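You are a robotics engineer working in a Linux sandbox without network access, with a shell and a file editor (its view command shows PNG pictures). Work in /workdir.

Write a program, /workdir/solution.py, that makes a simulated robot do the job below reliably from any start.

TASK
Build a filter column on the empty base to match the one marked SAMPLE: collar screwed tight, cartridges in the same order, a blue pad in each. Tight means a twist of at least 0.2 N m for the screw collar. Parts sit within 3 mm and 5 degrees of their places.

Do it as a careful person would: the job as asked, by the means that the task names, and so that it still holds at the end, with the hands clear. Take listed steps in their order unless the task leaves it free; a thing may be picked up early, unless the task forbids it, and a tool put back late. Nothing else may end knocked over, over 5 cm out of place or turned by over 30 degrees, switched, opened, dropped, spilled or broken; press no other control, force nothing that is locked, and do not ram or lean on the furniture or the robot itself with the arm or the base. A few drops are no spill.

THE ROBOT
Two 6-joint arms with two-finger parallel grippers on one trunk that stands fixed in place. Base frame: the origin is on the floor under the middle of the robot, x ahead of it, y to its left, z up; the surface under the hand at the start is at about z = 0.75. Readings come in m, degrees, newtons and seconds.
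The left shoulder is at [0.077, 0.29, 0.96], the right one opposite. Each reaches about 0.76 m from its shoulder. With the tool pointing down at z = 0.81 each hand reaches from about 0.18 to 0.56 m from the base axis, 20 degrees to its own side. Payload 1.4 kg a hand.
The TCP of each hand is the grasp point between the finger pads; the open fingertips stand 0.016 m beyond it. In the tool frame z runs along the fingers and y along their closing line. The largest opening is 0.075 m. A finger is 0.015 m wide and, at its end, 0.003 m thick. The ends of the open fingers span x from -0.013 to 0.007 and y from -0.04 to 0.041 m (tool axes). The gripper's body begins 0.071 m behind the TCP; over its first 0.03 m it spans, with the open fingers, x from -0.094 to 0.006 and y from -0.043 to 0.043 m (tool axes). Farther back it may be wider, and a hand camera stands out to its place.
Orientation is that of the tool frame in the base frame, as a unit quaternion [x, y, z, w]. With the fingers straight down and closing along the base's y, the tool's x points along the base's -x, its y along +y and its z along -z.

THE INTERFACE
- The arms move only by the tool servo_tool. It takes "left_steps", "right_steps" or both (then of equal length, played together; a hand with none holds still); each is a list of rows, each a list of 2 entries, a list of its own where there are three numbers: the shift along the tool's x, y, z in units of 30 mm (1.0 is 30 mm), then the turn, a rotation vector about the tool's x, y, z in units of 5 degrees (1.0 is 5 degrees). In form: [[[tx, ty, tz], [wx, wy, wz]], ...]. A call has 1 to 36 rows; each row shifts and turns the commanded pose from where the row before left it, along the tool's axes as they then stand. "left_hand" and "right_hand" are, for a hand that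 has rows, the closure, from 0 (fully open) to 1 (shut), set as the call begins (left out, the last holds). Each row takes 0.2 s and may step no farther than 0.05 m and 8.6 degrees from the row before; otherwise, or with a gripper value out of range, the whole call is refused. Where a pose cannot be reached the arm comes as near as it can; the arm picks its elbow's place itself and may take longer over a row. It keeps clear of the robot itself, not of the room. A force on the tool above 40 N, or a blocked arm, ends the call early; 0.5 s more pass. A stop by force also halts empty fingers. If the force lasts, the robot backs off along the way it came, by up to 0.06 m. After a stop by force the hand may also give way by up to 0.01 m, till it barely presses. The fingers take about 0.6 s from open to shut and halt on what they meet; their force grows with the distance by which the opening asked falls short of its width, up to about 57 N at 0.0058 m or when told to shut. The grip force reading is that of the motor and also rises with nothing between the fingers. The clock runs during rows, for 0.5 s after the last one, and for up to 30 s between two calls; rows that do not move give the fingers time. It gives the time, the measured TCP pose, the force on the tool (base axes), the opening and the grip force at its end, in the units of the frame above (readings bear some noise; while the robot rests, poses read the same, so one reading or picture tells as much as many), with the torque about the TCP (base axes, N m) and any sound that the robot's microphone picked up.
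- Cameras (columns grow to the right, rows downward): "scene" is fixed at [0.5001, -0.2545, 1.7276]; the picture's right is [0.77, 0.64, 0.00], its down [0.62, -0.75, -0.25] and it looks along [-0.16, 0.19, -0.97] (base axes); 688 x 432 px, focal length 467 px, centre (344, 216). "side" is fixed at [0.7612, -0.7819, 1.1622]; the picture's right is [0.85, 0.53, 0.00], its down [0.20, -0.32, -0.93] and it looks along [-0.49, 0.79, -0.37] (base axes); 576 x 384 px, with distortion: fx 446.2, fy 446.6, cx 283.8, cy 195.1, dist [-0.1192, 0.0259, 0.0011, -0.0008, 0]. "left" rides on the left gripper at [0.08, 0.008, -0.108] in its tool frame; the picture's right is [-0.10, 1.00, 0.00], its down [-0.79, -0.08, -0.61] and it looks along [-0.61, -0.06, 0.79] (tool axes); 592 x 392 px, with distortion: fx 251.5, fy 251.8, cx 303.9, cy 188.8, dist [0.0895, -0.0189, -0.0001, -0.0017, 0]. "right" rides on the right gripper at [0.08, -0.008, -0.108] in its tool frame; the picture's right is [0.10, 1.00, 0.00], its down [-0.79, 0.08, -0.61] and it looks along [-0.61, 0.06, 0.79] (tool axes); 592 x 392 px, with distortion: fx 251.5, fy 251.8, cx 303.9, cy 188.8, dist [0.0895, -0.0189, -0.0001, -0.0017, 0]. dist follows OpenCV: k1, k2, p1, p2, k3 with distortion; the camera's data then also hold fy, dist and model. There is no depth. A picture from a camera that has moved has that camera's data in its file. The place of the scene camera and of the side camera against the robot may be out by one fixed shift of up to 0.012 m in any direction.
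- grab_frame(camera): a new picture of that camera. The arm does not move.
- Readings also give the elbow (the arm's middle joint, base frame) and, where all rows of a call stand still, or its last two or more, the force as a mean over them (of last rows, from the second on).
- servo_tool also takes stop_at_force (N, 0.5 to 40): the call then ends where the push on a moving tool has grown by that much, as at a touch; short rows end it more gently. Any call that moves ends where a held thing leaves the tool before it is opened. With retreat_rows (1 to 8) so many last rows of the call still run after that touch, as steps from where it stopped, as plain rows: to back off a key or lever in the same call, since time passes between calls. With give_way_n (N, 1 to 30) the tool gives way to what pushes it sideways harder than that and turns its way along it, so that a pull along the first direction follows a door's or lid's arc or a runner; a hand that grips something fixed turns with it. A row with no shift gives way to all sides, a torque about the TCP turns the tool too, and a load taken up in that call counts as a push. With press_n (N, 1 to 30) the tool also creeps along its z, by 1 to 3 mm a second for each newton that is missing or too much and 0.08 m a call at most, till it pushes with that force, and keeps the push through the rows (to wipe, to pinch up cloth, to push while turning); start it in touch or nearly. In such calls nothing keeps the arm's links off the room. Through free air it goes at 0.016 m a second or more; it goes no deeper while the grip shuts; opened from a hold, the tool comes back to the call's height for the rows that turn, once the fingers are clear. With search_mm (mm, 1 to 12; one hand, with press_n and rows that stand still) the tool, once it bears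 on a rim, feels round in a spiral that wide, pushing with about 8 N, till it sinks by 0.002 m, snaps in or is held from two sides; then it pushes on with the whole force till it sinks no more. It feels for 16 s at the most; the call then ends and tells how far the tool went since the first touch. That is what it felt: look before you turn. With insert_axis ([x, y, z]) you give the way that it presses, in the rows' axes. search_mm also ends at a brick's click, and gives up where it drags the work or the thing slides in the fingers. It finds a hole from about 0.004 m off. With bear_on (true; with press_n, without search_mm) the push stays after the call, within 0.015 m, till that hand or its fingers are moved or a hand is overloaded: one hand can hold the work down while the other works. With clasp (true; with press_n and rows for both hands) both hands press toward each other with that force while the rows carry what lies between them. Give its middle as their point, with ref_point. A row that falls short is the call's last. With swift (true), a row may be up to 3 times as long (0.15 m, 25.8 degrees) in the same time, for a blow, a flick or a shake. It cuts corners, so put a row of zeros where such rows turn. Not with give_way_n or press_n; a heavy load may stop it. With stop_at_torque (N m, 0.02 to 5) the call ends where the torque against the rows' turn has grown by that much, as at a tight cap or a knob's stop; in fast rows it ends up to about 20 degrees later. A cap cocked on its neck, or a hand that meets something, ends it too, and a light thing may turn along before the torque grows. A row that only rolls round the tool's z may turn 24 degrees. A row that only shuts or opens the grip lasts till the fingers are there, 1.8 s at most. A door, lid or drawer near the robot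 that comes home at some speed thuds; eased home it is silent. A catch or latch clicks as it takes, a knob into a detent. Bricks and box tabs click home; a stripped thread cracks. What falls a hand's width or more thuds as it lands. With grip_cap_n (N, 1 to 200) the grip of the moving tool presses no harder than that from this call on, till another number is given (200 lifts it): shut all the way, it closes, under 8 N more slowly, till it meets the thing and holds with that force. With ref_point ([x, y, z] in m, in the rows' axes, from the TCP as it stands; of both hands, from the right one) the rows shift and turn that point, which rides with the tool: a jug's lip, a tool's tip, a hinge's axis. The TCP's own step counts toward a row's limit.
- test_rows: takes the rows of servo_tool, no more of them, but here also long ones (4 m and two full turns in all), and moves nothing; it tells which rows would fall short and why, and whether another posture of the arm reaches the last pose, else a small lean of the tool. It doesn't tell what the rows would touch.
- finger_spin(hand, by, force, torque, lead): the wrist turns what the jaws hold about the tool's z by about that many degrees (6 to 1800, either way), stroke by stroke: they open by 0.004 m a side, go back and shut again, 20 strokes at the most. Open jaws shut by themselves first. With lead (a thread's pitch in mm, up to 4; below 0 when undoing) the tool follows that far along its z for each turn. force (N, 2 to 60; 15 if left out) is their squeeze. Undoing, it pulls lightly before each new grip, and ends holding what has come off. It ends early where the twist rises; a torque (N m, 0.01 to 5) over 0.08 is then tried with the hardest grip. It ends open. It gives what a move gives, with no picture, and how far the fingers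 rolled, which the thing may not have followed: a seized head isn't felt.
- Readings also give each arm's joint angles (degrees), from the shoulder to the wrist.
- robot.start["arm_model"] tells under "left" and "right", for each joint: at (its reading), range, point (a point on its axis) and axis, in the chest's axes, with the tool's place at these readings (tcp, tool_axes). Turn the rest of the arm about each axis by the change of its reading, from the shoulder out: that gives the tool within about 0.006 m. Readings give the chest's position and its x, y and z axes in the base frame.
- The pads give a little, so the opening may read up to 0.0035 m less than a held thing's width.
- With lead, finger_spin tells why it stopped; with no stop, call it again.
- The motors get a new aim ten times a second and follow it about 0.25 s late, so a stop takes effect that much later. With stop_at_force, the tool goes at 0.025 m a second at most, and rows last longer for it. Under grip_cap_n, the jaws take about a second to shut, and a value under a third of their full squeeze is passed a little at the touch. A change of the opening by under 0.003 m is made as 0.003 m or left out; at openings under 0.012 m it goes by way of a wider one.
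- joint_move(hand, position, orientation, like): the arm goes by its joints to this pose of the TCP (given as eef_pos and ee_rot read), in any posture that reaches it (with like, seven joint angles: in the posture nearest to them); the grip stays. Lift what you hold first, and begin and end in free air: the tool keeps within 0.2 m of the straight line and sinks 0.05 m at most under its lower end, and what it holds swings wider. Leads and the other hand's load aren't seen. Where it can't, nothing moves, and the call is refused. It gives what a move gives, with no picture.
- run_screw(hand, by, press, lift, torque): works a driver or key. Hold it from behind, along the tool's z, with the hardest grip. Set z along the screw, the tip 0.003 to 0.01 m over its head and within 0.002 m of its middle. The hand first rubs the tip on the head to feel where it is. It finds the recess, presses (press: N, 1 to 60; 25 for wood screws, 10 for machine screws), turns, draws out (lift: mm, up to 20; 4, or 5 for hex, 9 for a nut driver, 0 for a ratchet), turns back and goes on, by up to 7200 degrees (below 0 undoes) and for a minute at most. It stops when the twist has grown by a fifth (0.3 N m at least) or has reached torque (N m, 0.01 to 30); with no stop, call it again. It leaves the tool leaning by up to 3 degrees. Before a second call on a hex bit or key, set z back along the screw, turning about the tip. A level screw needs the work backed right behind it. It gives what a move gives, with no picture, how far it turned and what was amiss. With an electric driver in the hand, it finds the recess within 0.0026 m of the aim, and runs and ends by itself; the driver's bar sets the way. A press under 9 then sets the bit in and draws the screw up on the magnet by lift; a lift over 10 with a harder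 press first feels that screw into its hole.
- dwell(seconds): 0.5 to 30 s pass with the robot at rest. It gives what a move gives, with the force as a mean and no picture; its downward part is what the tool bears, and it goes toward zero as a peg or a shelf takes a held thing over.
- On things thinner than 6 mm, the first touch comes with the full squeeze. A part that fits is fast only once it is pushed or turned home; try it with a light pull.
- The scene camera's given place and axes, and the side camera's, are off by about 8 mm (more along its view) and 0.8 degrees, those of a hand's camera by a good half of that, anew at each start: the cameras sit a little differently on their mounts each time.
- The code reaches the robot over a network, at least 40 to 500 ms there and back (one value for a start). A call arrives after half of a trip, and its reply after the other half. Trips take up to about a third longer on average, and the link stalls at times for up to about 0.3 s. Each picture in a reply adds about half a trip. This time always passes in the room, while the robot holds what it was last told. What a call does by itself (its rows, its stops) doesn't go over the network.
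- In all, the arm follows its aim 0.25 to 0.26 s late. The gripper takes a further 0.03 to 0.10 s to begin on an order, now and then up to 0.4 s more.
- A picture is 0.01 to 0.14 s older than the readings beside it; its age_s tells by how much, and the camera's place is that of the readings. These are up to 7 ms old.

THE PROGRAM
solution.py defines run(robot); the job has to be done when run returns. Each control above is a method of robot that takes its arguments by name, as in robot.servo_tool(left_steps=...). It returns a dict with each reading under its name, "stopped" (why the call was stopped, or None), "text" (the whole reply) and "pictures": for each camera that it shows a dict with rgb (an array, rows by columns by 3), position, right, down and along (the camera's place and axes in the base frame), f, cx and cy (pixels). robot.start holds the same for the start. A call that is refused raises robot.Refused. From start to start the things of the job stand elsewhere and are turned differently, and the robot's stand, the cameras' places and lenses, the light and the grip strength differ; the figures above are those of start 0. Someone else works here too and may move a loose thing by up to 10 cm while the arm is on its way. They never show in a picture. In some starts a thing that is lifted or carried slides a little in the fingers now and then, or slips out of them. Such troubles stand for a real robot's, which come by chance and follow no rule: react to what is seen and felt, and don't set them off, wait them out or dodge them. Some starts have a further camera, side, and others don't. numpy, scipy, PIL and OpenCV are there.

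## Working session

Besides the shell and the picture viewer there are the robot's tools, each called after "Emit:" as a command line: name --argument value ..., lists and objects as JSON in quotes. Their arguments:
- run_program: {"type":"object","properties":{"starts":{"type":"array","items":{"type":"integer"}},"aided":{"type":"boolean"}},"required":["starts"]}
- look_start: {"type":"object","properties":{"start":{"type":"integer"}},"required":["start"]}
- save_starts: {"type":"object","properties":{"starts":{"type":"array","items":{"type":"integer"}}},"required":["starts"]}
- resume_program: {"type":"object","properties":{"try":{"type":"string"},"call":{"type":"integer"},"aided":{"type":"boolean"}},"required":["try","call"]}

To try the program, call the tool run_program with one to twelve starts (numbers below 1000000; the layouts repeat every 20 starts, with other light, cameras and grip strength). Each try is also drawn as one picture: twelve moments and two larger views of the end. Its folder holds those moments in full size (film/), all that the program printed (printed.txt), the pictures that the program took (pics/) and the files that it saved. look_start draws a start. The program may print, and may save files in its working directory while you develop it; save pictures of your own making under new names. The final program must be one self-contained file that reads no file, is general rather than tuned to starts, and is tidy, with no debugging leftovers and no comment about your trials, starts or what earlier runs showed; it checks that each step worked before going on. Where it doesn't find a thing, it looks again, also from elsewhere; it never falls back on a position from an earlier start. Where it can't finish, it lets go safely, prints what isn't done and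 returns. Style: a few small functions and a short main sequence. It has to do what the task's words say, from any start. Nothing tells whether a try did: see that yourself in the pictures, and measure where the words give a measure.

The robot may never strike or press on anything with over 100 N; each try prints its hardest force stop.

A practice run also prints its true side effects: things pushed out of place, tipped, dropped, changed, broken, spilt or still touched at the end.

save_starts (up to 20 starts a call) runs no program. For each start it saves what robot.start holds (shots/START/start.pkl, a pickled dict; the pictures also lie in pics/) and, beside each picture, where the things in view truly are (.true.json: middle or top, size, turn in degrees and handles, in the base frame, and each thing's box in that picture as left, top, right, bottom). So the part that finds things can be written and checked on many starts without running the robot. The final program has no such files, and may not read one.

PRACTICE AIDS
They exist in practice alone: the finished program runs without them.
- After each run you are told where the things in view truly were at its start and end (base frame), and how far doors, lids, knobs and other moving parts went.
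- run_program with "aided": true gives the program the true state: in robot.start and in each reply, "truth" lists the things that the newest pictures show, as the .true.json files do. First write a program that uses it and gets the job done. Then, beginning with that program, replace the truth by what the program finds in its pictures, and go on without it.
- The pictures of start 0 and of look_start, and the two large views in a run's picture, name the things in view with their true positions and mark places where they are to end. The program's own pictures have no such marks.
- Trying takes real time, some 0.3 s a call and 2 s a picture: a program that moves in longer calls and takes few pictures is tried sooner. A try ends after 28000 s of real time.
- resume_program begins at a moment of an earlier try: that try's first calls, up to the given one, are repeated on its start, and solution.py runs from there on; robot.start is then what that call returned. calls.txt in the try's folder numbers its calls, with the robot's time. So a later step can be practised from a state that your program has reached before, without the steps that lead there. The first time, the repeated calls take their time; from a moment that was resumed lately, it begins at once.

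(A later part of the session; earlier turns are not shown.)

Emit:
run_program --starts '[257,248,260,261,262,263,264,265,266,267,268,269]'

```text
start 257: the program ran to its end; ended at 1066 s after 672 calls; force stops 0; side effects: none; picture: runs/040_start257/film.png
truly, at the start (base frame, m): column base middle [0.577, -0.07, 0.778], turned -87.0 degrees; quartz cartridge middle [0.485, -0.326, 0.772], turned -132.0 degrees; strainer pad middle [0.487, 0.155, 0.754], turned -123.0 degrees; carbon cartridge middle [0.481, -0.097, 0.772], turned -77.0 degrees; strainer pad middle [0.42, 0.096, 0.754], turned -90.0 degrees; porcelain cartridge middle [0.518, -0.253, 0.772], turned 3.0 degrees; strainer pad middle [0.413, -0.052, 0.754], turned -53.0 degrees; granite cartridge middle [0.487, -0.17, 0.772], turned 28.0 degrees; strainer pad middle [0.47, 0.24, 0.754], turned -104.0 degrees; filling hopper middle [0.624, 0.07, 0.769], turned -175.0 degrees; dust cover middle [0.593, -0.174, 0.762], turned -84.0 degrees; screw collar middle [0.529, 0.041, 0.761], turned 39.0 degrees; sample column middle [0.595, 0.205, 0.88], turned -90.0 degrees
truly, at the end (base frame, m): column base middle [0.577, -0.07, 0.778], turned -88.0 degrees; quartz cartridge middle [0.577, -0.07, 0.832], turned -122.0 degrees; strainer pad middle [0.575, -0.071, 0.948], turned -144.0 degrees; carbon cartridge middle [0.576, -0.07, 0.868], turned -118.0 degrees; strainer pad middle [0.576, -0.07, 0.912], turned -121.0 degrees; porcelain cartridge middle [0.576, -0.07, 0.904], turned 13.0 degrees; strainer pad middle [0.577, -0.071, 0.876], turned -60.0 degrees; granite cartridge middle [0.576, -0.07, 0.94], turned 27.0 degrees; strainer pad middle [0.576, -0.069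, 0.84], turned -123.0 degrees; filling hopper middle [0.576, -0.07, 0.973], turned 175.0 degrees; dust cover middle [0.575, -0.07, 0.997], turned -74.0 degrees; screw collar middle [0.577, -0.07, 0.807], turned -160.0 degrees
truly, parts that move: lamp button slides from 0 (shut) to 3 (open) mm: -0 at the start, -0 to -0 on the way, -0 at the end; lamp head turns from 0 (shut) to 45 (open) degrees: -0 at the start, -0 to -0 on the way, -0 at the end
Mishap: the pad is not where it was.
The column is built.

start 248: the program ran to its end; ended at 914 s after 605 calls; force stops 0; side effects: none; picture: runs/040_start248/film.png
truly, at the start (base frame, m): column base middle [0.575, -0.149, 0.778], turned 90.0 degrees; quartz cartridge middle [0.408, -0.405, 0.772], turned -144.0 degrees; strainer pad middle [0.362, 0.052, 0.754], turned 22.0 degrees; carbon cartridge middle [0.495, -0.381, 0.772], turned 8.0 degrees; strainer pad middle [0.52, -0.059, 0.754], turned -9.0 degrees; porcelain cartridge middle [0.563, -0.337, 0.772], turned 18.0 degrees; strainer pad middle [0.429, 0.03, 0.754], turned 127.0 degrees; granite cartridge middle [0.382, -0.28, 0.772], turned -86.0 degrees; strainer pad middle [0.434, 0.16, 0.754], turned 59.0 degrees; filling hopper middle [0.594, 0.01, 0.769], turned 102.0 degrees; dust cover middle [0.428, -0.181, 0.762], turned -44.0 degrees; screw collar middle [0.424, -0.064, 0.761], turned 133.0 degrees; sample column middle [0.54, 0.195, 0.88], turned -87.0 degrees
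truly, at the end (base frame, m): column base middle [0.574, -0.15, 0.778], turned 89.0 degrees; quartz cartridge middle [0.574, -0.15, 0.832], turned -104.0 degrees; strainer pad middle [0.574, -0.149, 0.876], turned -8.0 degrees; carbon cartridge middle [0.574, -0.149, 0.868], turned 38.0 degrees; strainer pad middle [0.573, -0.149, 0.912], turned -11.0 degrees; porcelain cartridge middle [0.574, -0.149, 0.904], turned 38.0 degrees; strainer pad middle [0.573, -0.149, 0.84], turned 126.0 degrees; granite cartridge middle [0.573, -0.149, 0.94], turned -67.0 degrees; strainer pad middle [0.573, -0.149, 0.948], turned 29.0 degrees; filling hopper middle [0.573, -0.149, 0.973], turned 92.0 degrees; dust cover middle [0.574, -0.148, 0.997], turned -44.0 degrees; screw collar middle [0.574, -0.15, 0.807], turned -52.0 degrees; sample column middle [0.54, 0.195, 0.88], turned -87.0 degrees
truly, parts that move: lamp button slides from 0 (shut) to 3 (open) mm: -0 at the start, -0 to -0 on the way, -0 at the end; lamp head turns from 0 (shut) to 45 (open) degrees: -0 at the start, -0 to -0 on the way, -0 at the end
The column is built.

start 260: the program ran to its end; ended at 961 s after 596 calls; force stops 0; side effects: none; picture: runs/040_start260/film.png
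truly, at the start (base frame, m): column base middle [0.541, -0.086, 0.778], turned 68.0 degrees; quartz cartridge middle [0.351, -0.353, 0.772], turned 175.0 degrees; strainer pad middle [0.42, -0.079, 0.754], turned -40.0 degrees; carbon cartridge middle [0.406, -0.158, 0.772], turned -71.0 degrees; strainer pad middle [0.397, 0.012, 0.754], turned -170.0 degrees; porcelain cartridge middle [0.5, -0.211, 0.772], turned 151.0 degrees; strainer pad middle [0.362, 0.249, 0.754], turned -1.0 degrees; granite cartridge middle [0.38, -0.257, 0.772], turned 110.0 degrees; strainer pad middle [0.391, 0.125, 0.754], turned 50.0 degrees; filling hopper middle [0.316, 0.109, 0.769], turned -104.0 degrees; dust cover middle [0.437, -0.379, 0.762], turned 11.0 degrees; screw collar middle [0.322, -0.116, 0.761], turned -96.0 degrees; sample column middle [0.482, 0.254, 0.88], turned -116.0 degrees; porcelain sand sachet middle [0.625, -0.34, 0.758]
truly, at the end (base frame, m): column base middle [0.541, -0.086, 0.778], turned 67.0 degrees; quartz cartridge middle [0.54, -0.086, 0.832], turned -156.0 degrees; strainer pad middle [0.538, -0.085, 0.912], turned -49.0 degrees; carbon cartridge middle [0.54, -0.086, 0.868], turned -71.0 degrees; strainer pad middle [0.54, -0.085, 0.876], turned 167.0 degrees; porcelain cartridge middle [0.539, -0.085, 0.904], turned 162.0 degrees; strainer pad middle [0.538, -0.085, 0.948], turned -20.0 degrees; granite cartridge middle [0.539, -0.085, 0.94], turned 120.0 degrees; strainer pad middle [0.539, -0.085, 0.84], turned 29.0 degrees; filling hopper middle [0.539, -0.085, 0.973], turned -146.0 degrees; dust cover middle [0.539, -0.084, 0.997], turned 41.0 degrees; screw collar middle [0.541, -0.086, 0.807], turned 69.0 degrees; sample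 column middle [0.482, 0.254, 0.88], turned -116.0 degrees
truly, parts that move: lamp button slides from 0 (shut) to 3 (open) mm: -0 at the start, -0 to -0 on the way, -0 at the end; lamp head turns from 0 (shut) to 45 (open) degrees: -0 at the start, -0 to -0 on the way, -0 at the end
The column is built.

start 261: the program ran to its end; ended at 989 s after 614 calls; force stops 0; side effects: none; picture: runs/040_start261/film.png
truly, at the start (base frame, m): column base middle [0.544, -0.007, 0.778], turned -21.0 degrees; quartz cartridge middle [0.38, -0.208, 0.772], turned 16.0 degrees; strainer pad middle [0.37, 0.269, 0.754], turned 56.0 degrees; carbon cartridge middle [0.45, -0.134, 0.772], turned 141.0 degrees; strainer pad middle [0.363, 0.189, 0.754], turned 164.0 degrees; porcelain cartridge middle [0.467, -0.232, 0.772], turned 120.0 degrees; strainer pad middle [0.602, 0.127, 0.754], turned -16.0 degrees; granite cartridge middle [0.499, -0.325, 0.772], turned 55.0 degrees; strainer pad middle [0.313, 0.114, 0.754], turned 97.0 degrees; filling hopper middle [0.498, 0.152, 0.769], turned -17.0 degrees; dust cover middle [0.358, -0.079, 0.762], turned 7.0 degrees; screw collar middle [0.342, 0.033, 0.761], turned -72.0 degrees; sample column middle [0.468, 0.304, 0.88], turned -89.0 degrees; porcelain sand sachet middle [0.625, -0.29, 0.758]
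truly, at the end (base frame, m): column base middle [0.543, -0.007, 0.778], turned -23.0 degrees; quartz cartridge middle [0.542, -0.008, 0.832], turned 26.0 degrees; strainer pad middle [0.541, -0.009, 0.948], turned 24.0 degrees; carbon cartridge middle [0.542, -0.008, 0.868], turned 151.0 degrees; strainer pad middle [0.541, -0.009, 0.912], turned 135.0 degrees; porcelain cartridge middle [0.542, -0.008, 0.904], turned 139.0 degrees; strainer pad middle [0.543, -0.007, 0.84], turned -57.0 degrees; granite cartridge middle [0.541, -0.008, 0.94], turned 85.0 degrees; strainer pad middle [0.542, -0.009, 0.876], turned 67.0 degrees; filling hopper middle [0.541, -0.008, 0.973], turned -37.0 degrees; dust cover middle [0.541, -0.009, 0.997], turned -3.0 degrees; screw collar middle [0.543, -0.007, 0.807], turned 93.0 degrees; sample column middle [0.468, 0.304, 0.88], turned -89.0 degrees; foam disc middle [0.633, -0.564, 0.767], turned 83.0 degrees; quartz sand sachet middle [0.641, -0.501, 0.759]; filter tube middle [0.648, -0.566, 0.769], turned 83.0 degrees
truly, parts that move: lamp button slides from 0 (shut) to 3 (open) mm: -0 at the start, -0 to -0 on the way, -0 at the end; lamp head turns from 0 (shut) to 45 (open) degrees: -0 at the start, -0 to -0 on the way, -0 at the end
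The column is built.

start 262: the program ran to its end; ended at 1075 s after 581 calls; force stops 0; side effects: none; picture: runs/040_start262/film.png
truly, at the start (base frame, m): column base middle [0.535, -0.132, 0.778], turned 178.0 degrees; quartz cartridge middle [0.377, -0.446, 0.772], turned -68.0 degrees; strainer pad middle [0.369, -0.091, 0.754], turned 136.0 degrees; carbon cartridge middle [0.405, -0.323, 0.772], turned 177.0 degrees; strainer pad middle [0.457, 0.248, 0.754], turned -83.0 degrees; porcelain cartridge middle [0.434, -0.219, 0.772], turned 120.0 degrees; strainer pad middle [0.344, 0.108, 0.754], turned -118.0 degrees; granite cartridge middle [0.458, -0.412, 0.772], turned 170.0 degrees; strainer pad middle [0.349, 0.181, 0.754], turned 101.0 degrees; filling hopper middle [0.406, 0.017, 0.769], turned 76.0 degrees; dust cover middle [0.346, -0.177, 0.762], turned -87.0 degrees; screw collar middle [0.325, -0.005, 0.761], turned -1.0 degrees; sample column middle [0.489, 0.148, 0.88], turned -91.0 degrees
truly, at the end (base frame, m): column base middle [0.535, -0.133, 0.778], turned 177.0 degrees; quartz cartridge middle [0.535, -0.133, 0.832], turned -28.0 degrees; strainer pad middle [0.533, -0.134, 0.912], turned 116.0 degrees; carbon cartridge middle [0.534, -0.134, 0.868], turned -163.0 degrees; strainer pad middle [0.534, -0.132, 0.84], turned -95.0 degrees; porcelain cartridge middle [0.533, -0.134, 0.904], turned 130.0 degrees; strainer pad middle [0.534, -0.134, 0.876], turned -157.0 degrees; granite cartridge middle [0.533, -0.134, 0.94], turned -161.0 degrees; strainer pad middle [0.533, -0.135, 0.948], turned 61.0 degrees; filling hopper middle [0.533, -0.135, 0.973], turned 55.0 degrees; dust cover middle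 [0.532, -0.135, 0.997], turned -106.0 degrees; screw collar middle [0.535, -0.133, 0.807], turned 160.0 degrees; sample column middle [0.489, 0.148, 0.88], turned -91.0 degrees; porcelain sand sachet middle [0.625, -0.39, 0.758]
truly, parts that move: lamp button slides from 0 (shut) to 3 (open) mm: -0 at the start, -0 to -0 on the way, -0 at the end; lamp head turns from 0 (shut) to 45 (open) degrees: -0 at the start, -0 to -0 on the way, -0 at the end
The column is built.

start 263: the program ran to its end; ended at 921 s after 588 calls; force stops 0; side effects: none; picture: runs/040_start263/film.png
truly, at the start (base frame, m): column base middle [0.559, -0.144, 0.778], turned 146.0 degrees; quartz cartridge middle [0.492, -0.408, 0.772], turned 118.0 degrees; strainer pad middle [0.357, 0.081, 0.754], turned 167.0 degrees; carbon cartridge middle [0.497, -0.273, 0.772], turned -48.0 degrees; strainer pad middle [0.351, -0.046, 0.754], turned -105.0 degrees; porcelain cartridge middle [0.374, -0.289, 0.772], turned -84.0 degrees; strainer pad middle [0.417, 0.212, 0.754], turned 157.0 degrees; granite cartridge middle [0.576, -0.267, 0.772], turned 38.0 degrees; strainer pad middle [0.358, 0.231, 0.754], turned 91.0 degrees; filling hopper middle [0.539, -0.005, 0.769], turned -116.0 degrees; dust cover middle [0.391, -0.179, 0.762], turned -28.0 degrees; screw collar middle [0.442, 0.02, 0.761], turned 114.0 degrees; sample column middle [0.514, 0.162, 0.88], turned -87.0 degrees
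truly, at the end (base frame, m): column base middle [0.558, -0.144, 0.778], turned 145.0 degrees; quartz cartridge middle [0.557, -0.144, 0.832], turned 147.0 degrees; strainer pad middle [0.556, -0.144, 0.84], turned 137.0 degrees; carbon cartridge middle [0.557, -0.144, 0.868], turned -29.0 degrees; strainer pad middle [0.556, -0.144, 0.876], turned -126.0 degrees; porcelain cartridge middle [0.557, -0.143, 0.904], turned -65.0 degrees; strainer pad middle [0.557, -0.144, 0.948], turned 117.0 degrees; granite cartridge middle [0.557, -0.143, 0.94], turned 59.0 degrees; strainer pad middle [0.556, -0.143, 0.912], turned 79.0 degrees; filling hopper middle [0.557, -0.143, 0.973], turned -126.0 degrees; dust cover middle [0.556, -0.143, 0.997], turned -29.0 degrees; screw collar middle [0.558, -0.144, 0.807], turned -82.0 degrees
truly, parts that move: lamp button slides from 0 (shut) to 3 (open) mm: -0 at the start, -0 to -0 on the way, -0 at the end; lamp head turns from 0 (shut) to 45 (open) degrees: -0 at the start, -0 to -0 on the way, -0 at the end
The column is built.

start 264: the program ran to its end; ended at 1087 s after 635 calls; force stops 0; side effects: none; picture: runs/040_start264/film.png
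truly, at the start (base frame, m): column base middle [0.531, -0.071, 0.778], turned -105.0 degrees; quartz cartridge middle [0.508, -0.358, 0.772], turned -148.0 degrees; strainer pad middle [0.432, 0.309, 0.754], turned -2.0 degrees; carbon cartridge middle [0.345, -0.202, 0.772], turned 108.0 degrees; strainer pad middle [0.448, 0.2, 0.754], turned 120.0 degrees; porcelain cartridge middle [0.476, -0.238, 0.772], turned 154.0 degrees; strainer pad middle [0.393, 0.373, 0.754], turned 161.0 degrees; granite cartridge middle [0.52, 0.038, 0.772], turned -146.0 degrees; strainer pad middle [0.364, 0.135, 0.754], turned -2.0 degrees; filling hopper middle [0.435, 0.111, 0.769], turned -109.0 degrees; dust cover middle [0.412, -0.005, 0.762], turned -117.0 degrees; screw collar middle [0.403, -0.092, 0.761], turned 85.0 degrees; sample column middle [0.542, 0.221, 0.88], turned -88.0 degrees
truly, at the end (base frame, m): column base middle [0.532, -0.071, 0.778], turned -106.0 degrees; quartz cartridge middle [0.531, -0.071, 0.832], turned -108.0 degrees; strainer pad middle [0.53, -0.071, 0.876], turned -45.0 degrees; carbon cartridge middle [0.531, -0.072, 0.868], turned 118.0 degrees; strainer pad middle [0.531, -0.071, 0.912], turned 90.0 degrees; porcelain cartridge middle [0.531, -0.072, 0.904], turned 174.0 degrees; strainer pad middle [0.531, -0.07, 0.84], turned 110.0 degrees; granite cartridge middle [0.53, -0.072, 0.94], turned -136.0 degrees; strainer pad middle [0.53, -0.072, 0.948], turned 8.0 degrees; filling hopper middle [0.529, -0.072, 0.973], turned -135.0 degrees; dust cover middle [0.529, -0.072, 0.997], turned -127.0 degrees; screw collar middle [0.532, -0.071, 0.807], turned -78.0 degrees; sample column middle [0.542, 0.221, 0.88], turned -88.0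 degrees
truly, parts that move: lamp button slides from 0 (shut) to 3 (open) mm: -0 at the start, -0 to -0 on the way, -0 at the end; lamp head turns from 0 (shut) to 45 (open) degrees: -0 at the start, -0 to -0 on the way, -0 at the end
Mishap: the collar is not where it was.
The column is built.

start 265: the program ran to its end; ended at 1062 s after 588 calls; force stops 0; side effects: none; picture: runs/040_start265/film.png
truly, at the start (base frame, m): column base middle [0.484, -0.029, 0.778], turned 66.0 degrees; quartz cartridge middle [0.417, -0.22, 0.772], turned -121.0 degrees; strainer pad middle [0.449, 0.127, 0.754], turned 142.0 degrees; carbon cartridge middle [0.396, -0.15, 0.772], turned 175.0 degrees; strainer pad middle [0.366, 0.13, 0.754], turned 121.0 degrees; porcelain cartridge middle [0.479, -0.326, 0.772], turned 33.0 degrees; strainer pad middle [0.57, 0.104, 0.754], turned -117.0 degrees; granite cartridge middle [0.507, -0.182, 0.772], turned -142.0 degrees; strainer pad middle [0.435, 0.266, 0.754], turned -38.0 degrees; filling hopper middle [0.36, -0.029, 0.769], turned 89.0 degrees; dust cover middle [0.587, -0.224, 0.762], turned 107.0 degrees; screw collar middle [0.366, 0.047, 0.761], turned -86.0 degrees; sample column middle [0.545, 0.205, 0.88], turned -90.0 degrees
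truly, at the end (base frame, m): column base middle [0.481, -0.03, 0.778], turned 60.0 degrees; quartz cartridge middle [0.48, -0.031, 0.832], turned -61.0 degrees; strainer pad middle [0.479, -0.031, 0.912], turned 122.0 degrees; carbon cartridge middle [0.48, -0.031, 0.868], turned -175.0 degrees; strainer pad middle [0.481, -0.031, 0.84], turned 108.0 degrees; porcelain cartridge middle [0.479, -0.031, 0.904], turned 63.0 degrees; strainer pad middle [0.479, -0.032, 0.948], turned -179.0 degrees; granite cartridge middle [0.479, -0.032, 0.94], turned -119.0 degrees; strainer pad middle [0.479, -0.03, 0.876], turned -71.0 degrees; filling hopper middle [0.479, -0.032, 0.973], turned 101.0 degrees; dust cover middle [0.478, -0.033, 0.997], turned 127.0 degrees; screw collar middle [0.48, -0.03, 0.807], turned 63.0 degrees; sample column middle [0.545, 0.205, 0.88], turned -90.0 degrees
truly, parts that move: lamp button slides from 0 (shut) to 3 (open) mm: -0 at the start, -0 to -0 on the way, -0 at the end; lamp head turns from 0 (shut) to 45 (open) degrees: -0 at the start, -0 to -0 on the way, -0 at the end
The column is built.

start 266: the program ran to its end; ended at 1069 s after 587 calls; force stops 0; side effects: none; picture: runs/040_start266/film.png
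truly, at the start (base frame, m): column base middle [0.546, -0.052, 0.778], turned -3.0 degrees; quartz cartridge middle [0.379, -0.297, 0.772], turned -65.0 degrees; strainer pad middle [0.376, 0.32, 0.754], turned 32.0 degrees; carbon cartridge middle [0.475, -0.259, 0.772], turned 143.0 degrees; strainer pad middle [0.644, 0.106, 0.754], turned 175.0 degrees; porcelain cartridge middle [0.435, -0.162, 0.772], turned -9.0 degrees; strainer pad middle [0.376, 0.082, 0.754], turned 47.0 degrees; granite cartridge middle [0.527, -0.153, 0.772], turned -20.0 degrees; strainer pad middle [0.459, 0.16, 0.754], turned -15.0 degrees; filling hopper middle [0.559, 0.085, 0.769], turned 24.0 degrees; dust cover middle [0.368, -0.051, 0.762], turned -101.0 degrees; screw collar middle [0.455, 0.061, 0.761], turned -74.0 degrees; sample column middle [0.485, 0.282, 0.88], turned -82.0 degrees
truly, at the end (base frame, m): column base middle [0.547, -0.052, 0.778], turned -4.0 degrees; quartz cartridge middle [0.546, -0.052, 0.832], turned -35.0 degrees; strainer pad middle [0.546, -0.051, 0.876], turned 28.0 degrees; carbon cartridge middle [0.546, -0.052, 0.868], turned 162.0 degrees; strainer pad middle [0.545, -0.052, 0.84], turned 145.0 degrees; porcelain cartridge middle [0.546, -0.052, 0.904], turned 0.0 degrees; strainer pad middle [0.546, -0.052, 0.912], turned 22.0 degrees; granite cartridge middle [0.546, -0.053, 0.94], turned -30.0 degrees; strainer pad middle [0.546, -0.054, 0.948], turned -32.0 degrees; filling hopper middle [0.546, -0.053, 0.973], turned 14.0 degrees; dust cover middle [0.546, -0.053, 0.997], turned -111.0 degrees; screw collar middle [0.547, -0.052, 0.807], turned 100.0 degrees; sample column middle [0.485, 0.282, 0.88], turned -82.0 degrees
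truly, parts that move: lamp button slides from 0 (shut) to 3 (open) mm: -0 at the start, -0 to -0 on the way, -0 at the end; lamp head turns from 0 (shut) to 45 (open) degrees: -0 at the start, -0 to -0 on the way, -0 at the end
The column is built.

start 267: the program ran to its end; ended at 950 s after 609 calls; force stops 0; side effects: none; picture: runs/040_start267/film.png
truly, at the start (base frame, m): column base middle [0.527, -0.135, 0.778], turned -167.0 degrees; quartz cartridge middle [0.423, -0.24, 0.772], turned -174.0 degrees; strainer pad middle [0.4, 0.001, 0.754], turned 75.0 degrees; carbon cartridge middle [0.365, -0.331, 0.772], turned 15.0 degrees; strainer pad middle [0.645, 0.042, 0.754], turned -161.0 degrees; porcelain cartridge middle [0.507, -0.243, 0.772], turned -173.0 degrees; strainer pad middle [0.38, 0.201, 0.754], turned -139.0 degrees; granite cartridge middle [0.406, -0.442, 0.772], turned -75.0 degrees; strainer pad middle [0.384, 0.118, 0.754], turned -98.0 degrees; filling hopper middle [0.537, 0.001, 0.769], turned -4.0 degrees; dust cover middle [0.458, -0.337, 0.762], turned 22.0 degrees; screw collar middle [0.396, -0.137, 0.761], turned -45.0 degrees; sample column middle [0.545, 0.105, 0.88], turned -90.0 degrees
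truly, at the end (base frame, m): column base middle [0.527, -0.136, 0.778], turned -169.0 degrees; quartz cartridge middle [0.526, -0.136, 0.832], turned -172.0 degrees; strainer pad middle [0.526, -0.136, 0.876], turned 54.0 degrees; carbon cartridge middle [0.527, -0.136, 0.868], turned 45.0 degrees; strainer pad middle [0.527, -0.136, 0.948], turned 139.0 degrees; porcelain cartridge middle [0.527, -0.136, 0.904], turned -143.0 degrees; strainer pad middle [0.527, -0.137, 0.912], turned -180.0 degrees; granite cartridge middle [0.527, -0.135, 0.94], turned -35.0 degrees; strainer pad middle [0.527, -0.136, 0.84], turned -126.0 degrees; filling hopper middle [0.528, -0.135, 0.973], turned -36.0 degrees; dust cover middle [0.528, -0.136, 0.997], turned 52.0 degrees; screw collar middle [0.527, -0.136, 0.807], turned 124.0 degrees
truly, parts that move: lamp button slides from 0 (shut) to 3 (open) mm: -0 at the start, -0 to -0 on the way, -0 at the end; lamp head turns from 0 (shut) to 45 (open) degrees: -0 at the start, -0 to -0 on the way, -0 at the end
The column is built.

start 268: the program ran to its end; ended at 1117 s after 623 calls; force stops 0; side effects: none; picture: runs/040_start268/film.png
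truly, at the start (base frame, m): column base middle [0.575, -0.149, 0.778], turned 90.0 degrees; quartz cartridge middle [0.408, -0.405, 0.772], turned -144.0 degrees; strainer pad middle [0.362, 0.052, 0.754], turned 22.0 degrees; carbon cartridge middle [0.495, -0.381, 0.772], turned 8.0 degrees; strainer pad middle [0.52, -0.059, 0.754], turned -9.0 degrees; porcelain cartridge middle [0.563, -0.337, 0.772], turned 18.0 degrees; strainer pad middle [0.429, 0.03, 0.754], turned 127.0 degrees; granite cartridge middle [0.382, -0.28, 0.772], turned -86.0 degrees; strainer pad middle [0.434, 0.16, 0.754], turned 59.0 degrees; filling hopper middle [0.594, 0.01, 0.769], turned 102.0 degrees; dust cover middle [0.428, -0.181, 0.762], turned -44.0 degrees; screw collar middle [0.424, -0.064, 0.761], turned 133.0 degrees; sample column middle [0.54, 0.195, 0.88], turned -87.0 degrees
truly, at the end (base frame, m): column base middle [0.574, -0.149, 0.778], turned 90.0 degrees; quartz cartridge middle [0.574, -0.149, 0.832], turned -104.0 degrees; strainer pad middle [0.574, -0.15, 0.876], turned -10.0 degrees; carbon cartridge middle [0.574, -0.149, 0.868], turned 36.0 degrees; strainer pad middle [0.574, -0.148, 0.912], turned -8.0 degrees; porcelain cartridge middle [0.574, -0.149, 0.904], turned 38.0 degrees; strainer pad middle [0.575, -0.15, 0.84], turned 125.0 degrees; granite cartridge middle [0.574, -0.149, 0.94], turned -66.0 degrees; strainer pad middle [0.573, -0.149, 0.948], turned 29.0 degrees; filling hopper middle [0.574, -0.15, 0.973], turned 92.0 degrees; dust cover middle [0.575, -0.15, 0.997], turned -44.0 degrees; screw collar middle [0.574, -0.149, 0.807], turned -51.0 degrees
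truly, parts that move: lamp button slides from 0 (shut) to 3 (open) mm: -0 at the start, -0 to -0 on the way, -0 at the end; lamp head turns from 0 (shut) to 45 (open) degrees: -0 at the start, -0 to -0 on the way, -0 at the end
The column is built.

start 269: the program ran to its end; ended at 899 s after 567 calls; force stops 0; side effects: none; picture: runs/040_start269/film.png
truly, at the start (base frame, m): column base middle [0.485, -0.095, 0.778], turned -86.0 degrees; quartz cartridge middle [0.474, -0.336, 0.772], turned -105.0 degrees; strainer pad middle [0.344, 0.097, 0.754], turned -26.0 degrees; carbon cartridge middle [0.38, -0.309, 0.772], turned -68.0 degrees; strainer pad middle [0.345, 0.269, 0.754], turned -5.0 degrees; porcelain cartridge middle [0.484, -0.45, 0.772], turned 15.0 degrees; strainer pad middle [0.452, 0.001, 0.754], turned -7.0 degrees; granite cartridge middle [0.371, -0.186, 0.772], turned -76.0 degrees; strainer pad middle [0.33, 0.215, 0.754], turned -82.0 degrees; filling hopper middle [0.525, 0.054, 0.769], turned -68.0 degrees; dust cover middle [0.482, -0.223, 0.762], turned -42.0 degrees; screw collar middle [0.38, -0.001, 0.761], turned -100.0 degrees; sample column middle [0.487, 0.175, 0.88], turned -76.0 degrees; porcelain sand sachet middle [0.625, -0.39, 0.758]; jar lid middle [0.665, -0.468, 0.805], turned -90.0 degrees; small bag middle [0.7, -0.267, 0.753], turned -94.0 degrees
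truly, at the end (base frame, m): column base middle [0.486, -0.095, 0.778], turned -88.0 degrees; quartz cartridge middle [0.485, -0.095, 0.832], turned -66.0 degrees; strainer pad middle [0.485, -0.096, 0.876], turned -46.0 degrees; carbon cartridge middle [0.486, -0.095, 0.868], turned -40.0 degrees; strainer pad middle [0.485, -0.095, 0.948], turned -37.0 degrees; porcelain cartridge middle [0.486, -0.095, 0.904], turned 65.0 degrees; strainer pad middle [0.485, -0.095, 0.84], turned -38.0 degrees; granite cartridge middle [0.486, -0.095, 0.94], turned -67.0 degrees; strainer pad middle [0.485, -0.095, 0.912], turned -116.0 degrees; filling hopper middle [0.486, -0.095, 0.973], turned -67.0 degrees; dust cover middle [0.486, -0.095, 0.997], turned -22.0 degrees; screw collar middle [0.486, -0.095, 0.807], turned 73.0 degrees; sample column middle [0.487, 0.175, 0.88], turned -76.0 degrees; porcelain sand sachet middle [0.625, -0.39, 0.758]
truly, parts that move: lamp button slides from 0 (shut) to 3 (open) mm: -0 at the start, -0 to -0 on the way, -0 at the end; lamp head turns from 0 (shut) to 45 (open) degrees: -0 at the start, -0 to -0 on the way, -0 at the end
The column is built.
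```

```bash
cd /workdir/runs; for d in 040_start*; do echo -n "$d: "; grep -E '   turn' $d/notes.txt | tail -4 | awk '{printf "%s/%s/%s  ", $3,$4,$5}'; echo; done; grep -h '^\[[0-9]*\] sample' 040_start*/notes.txt | cut -c1-190
```

```text
040_start248: 40/0.30/0.17  37/0.38/0.25  34/0.41/0.28  31/0.43/0.30  
040_start257: 10/0.24/0.09  0/0.42/0.27  -3/0.44/0.29  -6/0.41/0.26  
040_start260: 40/0.34/0.23  37/0.38/0.27  34/0.38/0.27  31/0.45/0.34  
040_start261: 50/0.33/0.21  47/0.37/0.25  44/0.38/0.26  41/0.48/0.36  
040_start262: 37/0.35/0.23  34/0.42/0.30  31/0.45/0.33  28/0.47/0.35  
040_start263: 38/0.36/0.24  35/0.41/0.28  32/0.45/0.32  29/0.45/0.32  
040_start264: 47/0.37/0.24  44/0.39/0.26  41/0.46/0.33  38/0.50/0.37  
040_start265: 44/0.35/0.22  41/0.39/0.26  38/0.41/0.28  35/0.46/0.33  
040_start266: 51/0.38/0.24  48/0.43/0.29  45/0.42/0.28  42/0.45/0.31  
040_start267: 37/0.36/0.24  34/0.40/0.28  31/0.42/0.30  28/0.45/0.33  
040_start268: 40/0.31/0.19  37/0.39/0.27  34/0.39/0.27  31/0.42/0.30  
040_start269: 47/0.34/0.22  44/0.38/0.26  41/0.40/0.28  38/0.44/0.32  
[31] sample [array([0.37, 0.1 , 0.2 ], dtype=float32), array([0.43, 0.02, 0.01], dtype=float32), array([ 0.47, -0.29,  0.16], dtype=float32), array([ 0.67, -0.02,  0.01], dtype=float32)] 1.0
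[32] sample [array([0.41, 0.12, 0.21], dtype=float32), array([0.4 , 0.02, 0.  ], dtype=float32), array([ 0.49, -0.27,  0.16], dtype=float32), array([ 0.66, -0.03,  0.01], dtype=float32)] 1.1
[26] sample [array([0.5 , 0.14, 0.19], dtype=float32), array([0.47, 0.03, 0.01], dtype=float32), array([ 0.47, -0.28,  0.16], dtype=float32), array([ 0.7 , -0.01,  0.01], dtype=float32)] 1.2
[24] sample [array([0.44, 0.13, 0.18], dtype=float32), array([0.49, 0.02, 0.01], dtype=float32), array([ 0.48, -0.28,  0.15], dtype=float32), array([ 0.66, -0.04,  0.01], dtype=float32)] 1.0
[26] sample [array([0.34, 0.13, 0.23], dtype=float32), array([0.24, 0.01, 0.  ], dtype=float32), array([ 0.41, -0.31,  0.17], dtype=float32), array([ 0.64, -0.03,  0.  ], dtype=float32)] 1.1
[28] sample [array([0.38, 0.11, 0.27], dtype=float32), array([ 0.23,  0.03, -0.  ], dtype=float32), array([ 0.45, -0.3 ,  0.18], dtype=float32), array([ 0.66, -0.01,  0.  ], dtype=float32)] 
[31] sample [array([0.35, 0.11, 0.21], dtype=float32), array([0.41, 0.03, 0.  ], dtype=float32), array([ 0.48, -0.28,  0.16], dtype=float32), array([ 0.68, -0.01,  0.01], dtype=float32)] 1.0
[31] sample [array([0.43, 0.14, 0.2 ], dtype=float32), array([0.44, 0.03, 0.01], dtype=float32), array([ 0.47, -0.28,  0.17], dtype=float32), array([ 0.67, -0.01,  0.01], dtype=float32)] 1.0
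[26] sample [array([0.39, 0.14, 0.2 ], dtype=float32), array([0.39, 0.01, 0.01], dtype=float32), array([ 0.44, -0.29,  0.17], dtype=float32), array([ 0.56, -0.03,  0.01], dtype=float32)] 1.1
[30] sample [array([0.36, 0.11, 0.25], dtype=float32), array([0.26, 0.02, 0.  ], dtype=float32), array([ 0.5 , -0.28,  0.15], dtype=float32), array([ 0.73, -0.01,  0.01], dtype=float32)] 1.2
[31] sample [array([0.39, 0.11, 0.22], dtype=float32), array([0.35, 0.01, 0.01], dtype=float32), array([ 0.48, -0.3 ,  0.17], dtype=float32), array([ 0.69, -0.02,  0.01], dtype=float32)] 1.1
[26] sample [array([0.37, 0.12, 0.26], dtype=float32), array([0.23, 0.02, 0.01], dtype=float32), array([ 0.48, -0.3 ,  0.17], dtype=float32), array([ 0.73, -0.01,  0.01], dtype=float32)] 1.1
```

View /workdir/runs/040_start265/film.png

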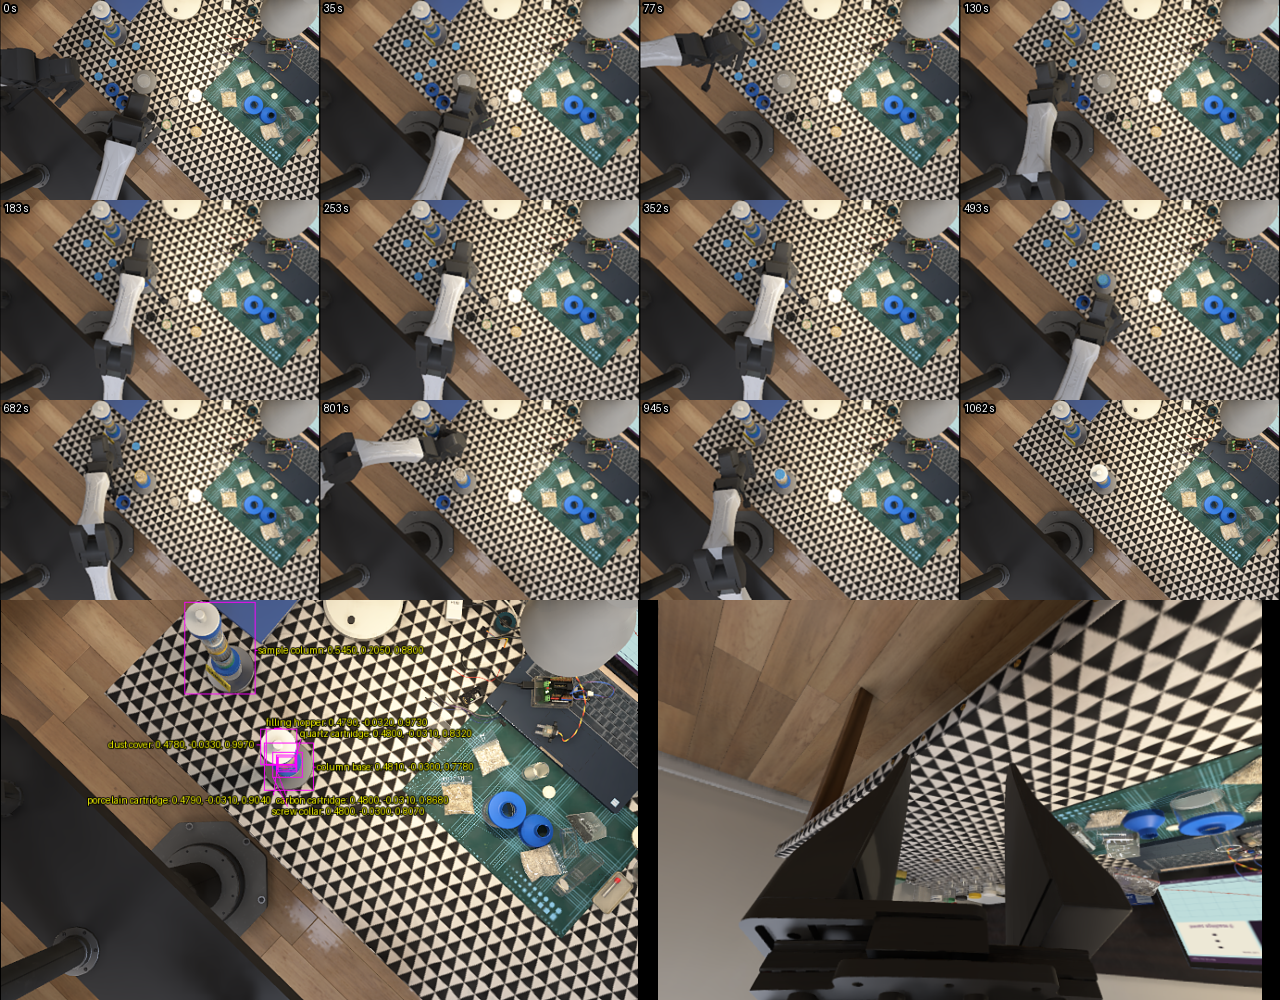

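```bash
cd /workdir/runs; ls -d */ | wc -l; grep -H 'TROUBLE\|FAILURE' 0[2-4]*/notes.txt | sed 's/\/notes.txt:/ /' | awk '{$2=""; print}' | sort | uniq -c | awk '{print}' | cut -c1-120 | grep -v 'not where it was' | tail -70
```

```text
135
      2 022_start54  TROUBLE the cartridge does not go in
      1 022_start54  TROUBLE the left arm cannot reach there
      5 022_start54  TROUBLE the left arm has no clear way
      1 022_start54  TROUBLE the left arm was stopped: stopped in row 3 (left hand): the arm was blocked; the commanded 
      1 022_start54  TROUBLE the right arm has no clear way
      1 023_start43  TROUBLE the right arm was stopped: stopped in row 9 (right hand): the held thing left the tool; the
      2 023_start55  TROUBLE the right arm was stopped: stopped in row 3 (right hand): the arm was blocked; the commande
      1 024_start45  FAILURE there were too many mishaps
      1 024_start45  TROUBLE the column cannot be made out
      1 024_start45  TROUBLE the pad does not sit in its place
      1 024_start46  FAILURE no cartridge was found within reach
      1 024_start67  FAILURE there were too many mishaps
      5 024_start67  TROUBLE the column cannot be made out
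      1 024_start67  TROUBLE the pad does not sit in its place
      1 026_start53  FAILURE there were too many mishaps
      6 026_start53  TROUBLE the right arm cannot reach there
      1 027_start57  TROUBLE the right arm was stopped: stopped in row 10 (right hand): the held thing left the tool; th
      1 029_start139  FAILURE there were too many mishaps
      1 029_start139  TROUBLE INJECTED drop collar
      1 029_start139  TROUBLE the column cannot be made out
      1 029_start139  TROUBLE the pad does not go in
      3 029_start139  TROUBLE the pad does not sit in its place
      1 029_start65  FAILURE no hopper was found within reach
      1 029_start65  TROUBLE INJECTED drop cartridge
      1 029_start65  TROUBLE INJECTED drop collar
      1 029_start65  TROUBLE INJECTED drop hopper
      1 029_start65  TROUBLE the cartridge does not go in
      1 029_start65  TROUBLE the hopper does not sit in its place
      1 029_start65  TROUBLE the pad does not sit in its place
      1 029_start72  FAILURE there were too many mishaps
      1 029_start72  TROUBLE INJECTED drop cartridge
      1 029_start72  TROUBLE INJECTED drop collar
      1 029_start72  TROUBLE INJECTED drop hopper
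      1 029_start72  TROUBLE the hopper does not sit in its place
      1 029_start72  TROUBLE the left arm was stopped: stopped in row 8 (left hand): the held thing left the tool; the c
      1 030_start65  TROUBLE INJECTED drop collar
      1 030_start65  TROUBLE the pad does not sit in its place
      1 031_start139  FAILURE no hopper was found within reach
      1 031_start139  TROUBLE the hopper does not go in
      1 031_start139  TROUBLE the hopper does not sit in its place
      1 031_start65  TROUBLE INJECTED drop cover
      2 031_start65  TROUBLE the column cannot be made out
      1 031_start65  TROUBLE the hopper does not go in
      1 031_start65  TROUBLE the hopper does not sit in its place
      1 031_start72  TROUBLE INJECTED drop cover
      1 031_start72  TROUBLE the right arm was stopped: stopped in row 11 (right hand): the held thing left the tool; th
      1 032_start139  TROUBLE the cartridge does not sit in its place
      1 032_start139  TROUBLE the cover does not sit in its place
      1 032_start139  TROUBLE the hopper does not sit in its place
      1 032_start65  FAILURE no black cartridge was found within reach
      1 032_start65  TROUBLE the cartridge does not sit in its place
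      1 032_start72  TROUBLE the cartridge does not sit in its place
      1 032_start72  TROUBLE the cover does not sit in its place
      1 033_start209  TROUBLE the right arm was stopped: stopped in row 16 (right hand): the held thing left the tool; t
      1 033_start211  TROUBLE the right arm was stopped: stopped in row 11 (right hand): the held thing left the tool; t
      1 035_start213  FAILURE no pad was found within reach
      1 035_start215  FAILURE there were too many mishaps
      6 035_start215  TROUBLE the right arm was stopped: stopped in row 3 (right hand): the arm was blocked; the command
      1 036_start226  TROUBLE the left arm was stopped: stopped in row 10 (left hand): the held thing left the tool; the
      1 036_start226  TROUBLE the left arm was stopped: stopped in row 31 (left hand): the held thing left the tool; the
      1 036_start234  TROUBLE the fingers do not open
      1 036_start235  TROUBLE the right arm was stopped: stopped in row 3 (right hand): the arm was blocked; the command
      1 037_start241  TROUBLE the right arm was stopped: stopped in row 6 (right hand): the held thing left the tool; th
      1 037_start246  TROUBLE the column cannot be made out
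      1 037_start247  TROUBLE the right arm has no clear way
      1 037_start250  FAILURE no collar was found within reach
      1 039_start257  FAILURE there were too many mishaps
      6 039_start257  TROUBLE the sample's cartridges cannot be made out
```

```bash
cd /workdir/dev; sed -n '/^def let_go/,/^# ---.*building/p' job.py; cat inject.py
```

```text
def let_go(arm):
    """Opens the fingers, gently at first, and rises from between them. Fingertips that are caught in a cartridge's mouth rise first."""
    kind = arm.held.kind
    arm.relax()
    for _ in range(5):
        arm.grip(max(arm.gap + 0.0035, kind.width - 0.001), 2)
        if arm.gap > kind.width - 0.0025:
            arm.grip(opening_for(kind), 8)
            arm.held = None
            arm.follow(arm.line(raised(arm.T, 0.045)))
            return
        note('  blocked', arm.gap)  # dbg
        arm.grip(0, kind.squeeze)
        arm.lift(0.003 if in_fingers(arm) else 0.015, FINGERTIP)
    raise Trouble("the fingers do not open")


def headings(bench, arm, position):
    """How awkward each yaw is for standing the held part at position."""
    around_it = [thing for thing in bench.things if apart(thing.position, position) > 0.001]
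    return stance_costs(arm, [arm.hold], position, opening_for(arm.held.kind), around_it, (0, 0.04))[0]


def free_place(bench, arm, target):
    """A clear place on the table for the held part, from which it is easily taken on to target."""
    kind = arm.held.kind
    places = [np.array([x, y, TABLE]) for x in np.arange(0.34, 0.6, 0.03) for y in np.arange(-0.4, 0.3, 0.03)]
    room = [min(apart(place, thing.position) - thing.kind.radius for thing in bench.things) - kind.radius for place in places]
    ranked = sorted(zip(room, places), key=lambda entry: apart(entry[1], [0.42, target[1], 0]) - 4 * min(entry[0], 0.06))
    costs = [(headings(bench, arm, place).min() + min(best_carry(bench.arms, kind, place, target, bench.things)[0], 50), place)
             for _, place in ranked[:16]]
    cost, place = min(costs, key=lambda entry: entry[0])
    if np.isinf(cost):
        raise Trouble(f"there is no place to put the {kind.name} down")
    return place


def set_down(bench, arm):
    """Stands the held part on a free place on the table."""
    bench.placed = None
    thing, place = arm.held, free_place(bench, arm, mouth(bench))
    yaw = YAWS[headings(bench, arm, place).argmin()]
    note(' set down', place, yaw)  # dbg
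    bench.move(arm, tool_at(arm.hold, place + 0.04 * UP, yaw))
    look_at_hold(bench, arm)
    goal = tool_at(arm.hold, place, yaw)
    arm.follow(arm.line(raised(goal, 0.012)))
    arm.descend(goal, arm.hold[:3, 3], 0.001, slack=0.003)
    thing.T = pose(position=np.r_[apply(arm.T, arm.hold[:3, 3])[:2], TABLE])
    bench.loose.append(thing)
    let_go(arm)


def effort(bench, thing, column):
    """How awkward it is to bring a loose part onto a column, if need be by way of another place; 100 if impossible."""
    things, target = bench.things + [column], column.position + column.kind.height * UP
    cost = best_carry(bench.arms, thing.kind, thing.position, target, things)[0]
    return cost if cost < 15 else min(15 + best_carry(bench.arms, thing.kind, thing.position, thing.position, things)[0], 100)


def choose(bench, things):
    """Of like parts, one that is not in doubt and that the grown column would hinder."""
    grown = Thing(column_of(5), bench.column.position)
    return things[0] if len(things) == 1 else min(
        things, key=lambda thing: 40 * thing.doubts + 1.1 * effort(bench, thing, bench.column) - effort(bench, thing, grown))


def clear_behind(bench):
    """Moves the parts that the growing column would soon put out of reach to a free place."""
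    grown = Thing(column_of(min(bench.level + 2, len(STACK) - 1)), bench.column.position)
    for thing in list(bench.loose):
        if thing in bench.loose and thing.doubts < 2 and effort(bench, thing, grown) == 100 > effort(bench, thing, bench.column):
            _, arm, hold, yaw = best_carry(bench.arms, thing.kind, thing.position, thing.position, bench.things)
            note('clear behind', thing.kind.name, thing.position)  # dbg
            if confirm(bench, arm, thing, yaw):
                take(bench, arm, thing, hold, yaw)
                set_down(bench, arm)


def fetch(bench, kind, colour):
    """Brings a part of this kind and colour into a hand that can set it on the column, and returns that arm."""
    def likely(patience=0):
        things = [thing for thing in bench.loose if thing.kind is kind and thing.doubts < 2 + patience]
        return [thing for thing in things if thing.colour == colour] or [thing for thing in things if thing.colour is None]

    relayed, searches = [], 0
    for _ in range(25):
        things = likely(searches)
        if not things:
            searches += 1
            if searches > 3:
                break
            bench.search()
            bench.comb(likely)
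            continue
        thing = choose(bench, [thing for thing in things if thing in relayed and not thing.doubts] or things)
        target = seat(bench, 0 if kind is PAD else kind.sink)[:3, 3]
        cost, arm, hold, yaw = best_carry(bench.arms, kind, thing.position, target, bench.things)
        handy = best_carry(bench.arms, kind, np.array([0.42, target[1], TABLE]), target, [bench.sample])[0]
        relay = cost > handy + (50 if thing in relayed else 5)
        if relay:
            cost, arm, hold, yaw = best_carry(bench.arms, kind, thing.position, thing.position, bench.things)
        note('fetch', kind.name, colour, thing.position, arm.name, 'cost %.1f' % cost, 'yaw', yaw, 'pitch', pitch_of(hold).round(), relay, arm.reply['t'])  # dbg
        if np.isinf(cost):
            thing.doubts += 1
        elif not confirm(bench, arm, thing, yaw) or thing.colour != colour:
            thing.doubts += thing.colour is None and colour is not None
        else:
            take(bench, arm, thing, hold, yaw)
            if not relay:
                return arm
            set_down(bench, arm)
            relayed.append(thing)
    raise Failure(f"no {colour + ' ' if colour else ''}{kind.name} was found within reach")


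# ---------------------------------------------------------------- building

CAP=3000
_insert,_take,COUNT=insert,take,{}
DROPS=set()
BAD={('cartridge',2):(5,3),('pad',1):(7,2),('pad',3):(-7,2),('hopper',1):(0,4),('cover',1):(-4,2)}
def take(bench,arm,thing,hold,yaw):
    _take(bench,arm,thing,hold,yaw)
    n=COUNT['t',thing.kind.name]=COUNT.get(('t',thing.kind.name),0)+1
    if (thing.kind.name,n) in DROPS:
        arm.grip(opening_for(thing.kind)); raise Trouble('INJECTED drop '+thing.kind.name)
def insert(bench,arm):
    kind=arm.held.kind; n=COUNT['i',kind.name]=COUNT.get(('i',kind.name),0)+1
    if (kind.name,n) not in BAD: return _insert(bench,arm)
    yaw=hover(bench,arm); note('INJECTED bad',kind.name)
    arm.follow(arm.line(tool_at(arm.hold,mouth(bench)+0.014*UP,yaw),0.005)); find_top(bench,arm,look_at_hold(bench,arm),0.001,0.6)
    goal=tool_at(arm.hold,mouth(bench)+turn(np.radians([0,0,yaw]))@np.r_[BAD[kind.name,n],0]/1000,yaw)
    arm.descend(goal,arm.hold[:3,3],-0.008 if kind is PAD else -0.0005)
    note('  released at',(apply(arm.T,arm.hold[:3,3])-mouth(bench))*1000)
```

```bash
cd /workdir/runs; for f in $(grep -l 'held thing left' 0[2-4]*/notes.txt); do echo "== $f"; grep -E 'fetch|held thing left|  hold' $f | grep -B2 'held thing left' | cut -c1-150; done
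```

```text
== 023_start43/notes.txt
[407]   hold cartridge 40.8 [15.38 -0.22 25.68] 1.25 1.25 [-0.   -0.   -0.03] 0.0 
[424] fetch pad None [0.42 0.21 0.75] right cost 2.2 yaw 20 pitch 45.0 False 682.7
[437] TROUBLE the right arm was stopped: stopped in row 9 (right hand): the held thing left the tool; the commanded pose is now the measured one
== 027_start57/notes.txt
[392]   hold cartridge 40.6 [20.26  0.87 24.2 ] 1.52 1.52 [ 0.   -0.   -0.27] 0.0 
[421] fetch pad None [0.43 0.1  0.75] right cost 1.7 yaw 50 pitch 45.0 False 771.7
[433] TROUBLE the right arm was stopped: stopped in row 10 (right hand): the held thing left the tool; the commanded pose is now the measured one
== 029_start72/notes.txt
[273]   hold cartridge 40.9 [16.74 -0.62 26.94] 1.31 1.31 [ 0.  0. -1.] 0.0 
[285] fetch pad None [0.36 0.34 0.75] left cost 1.9 yaw -30 pitch 15.0 True 218.7
[300] TROUBLE the left arm was stopped: stopped in row 8 (left hand): the held thing left the tool; the commanded pose is now the measured one
== 031_start72/notes.txt
[400]   hold cartridge 40.9 [20.13 -0.7  26.03] 1.71 1.71 [-0.    0.   -0.16] 0.0 
[417] fetch pad None [0.37 0.28 0.75] right cost 3.6 yaw 60 pitch 50.0 False 713.7
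[430] TROUBLE the right arm was stopped: stopped in row 11 (right hand): the held thing left the tool; the commanded pose is now the measured one
== 033_start209/notes.txt
[370] fetch pad None [0.32 0.21 0.75] right cost 0.7 yaw 60 pitch 30.0 False 661.6
[384]   hold pad 29.9 [ 3.86 -0.55 18.81] 1.84 2.01 [-0.21 -0.01  1.93] 1.6 [-0.55]
[385] TROUBLE the right arm was stopped: stopped in row 16 (right hand): the held thing left the tool; the commanded pose is now the measured one
== 033_start211/notes.txt
[396]   hold cartridge 41.1 [10.83 -0.17 27.96] 1.51 1.51 [0.   0.   0.09] 0.0 
[411] fetch pad None [0.39 0.15 0.75] right cost 0.7 yaw 50 pitch 25.0 False 646.4
[428] TROUBLE the right arm was stopped: stopped in row 11 (right hand): the held thing left the tool; the commanded pose is now the measured one
== 036_start226/notes.txt
[290]   hold cartridge 40.9 [18.7   0.69 28.48] 0.87 0.87 [-0.    0.   -0.44] 0.0 
[302] fetch pad None [0.36 0.33 0.75] left cost 2.9 yaw -30 pitch 40.0 False 498.3
[319] TROUBLE the left arm was stopped: stopped in row 10 (left hand): the held thing left the tool; the commanded pose is now the measured one
[347] fetch pad None [0.37 0.33 0.75] left cost 2.9 yaw -30 pitch 40.0 False 662.9
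[364]   hold pad 29.7 [ 6.69  0.03 19.56] 2.00 2.17 [-0.13  0.31  0.35] 1.0 [0.65]
[365] TROUBLE the left arm was stopped: stopped in row 31 (left hand): the held thing left the tool; the commanded pose is now the measured one
== 037_start241/notes.txt
[306]   hold cartridge 40.6 [17.24 -0.94 28.33] 0.97 0.97 [0.   0.   0.92] 0.0 
[325] fetch pad None [0.31 0.11 0.75] right cost 1.0 yaw 60 pitch 35.0 False 560.7
[343] TROUBLE the right arm was stopped: stopped in row 6 (right hand): the held thing left the tool; the commanded pose is now the measured one
```

```bash
cd /workdir; ls runs/040_start265 runs/040_start265/film | head -40; cat truth.py; ls shots | head -3; head -c 900 shots/0/*scene.true.json 2>/dev/null || ls shots/0 shots/0/pics; grep -l FAILED runs/0[34]*/printed.txt
```

```text
runs/040_start265:
calls.txt
film
film.png
keep.pkl
log.pkl
notes.txt
pics
printed.txt
solution.py

runs/040_start265/film:
00_0s.png
01_35s.png
02_77s.png
03_130s.png
04_183s.png
05_253s.png
06_352s.png
07_493s.png
08_682s.png
09_801s.png
10_945s.png
11_1062s.png
import json,glob,numpy as np
def truth(s):
    out=[]
    for cam in ['scene','side','left','right']:
        try: j=json.load(open(f'shots/{s}/pics/000_{cam}.true.json'))
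        except: continue
        for t in j['things']:
            if not any(o['name']==t['name'] and np.allclose(o['centre'],t['centre'],atol=.004) for o in out): out.append(t)
    return out
if __name__=='__main__':
    for s in range(20):
        T=truth(s)
        print(s,len(T))
        print('   ','; '.join(f"{t['name'].split()[0] if 'cart' in t['name'] else t['name'].split()[-1]} {t['centre'][0]:.3f},{t['centre'][1]:.3f}"+(f" z{t['foot_top_z']} yaw{t['yaw']}" if 'column' in t['name'] else '') for t in T))
0
1
10
shots/0:
pics
start.pkl

shots/0/pics:
000_left.json
000_left.png
000_left.true.json
000_right.json
000_right.png
000_right.true.json
000_scene.json
000_scene.png
000_scene.true.json
000_side.json
000_side.png
000_side.true.json
runs/030_start65/printed.txt
```

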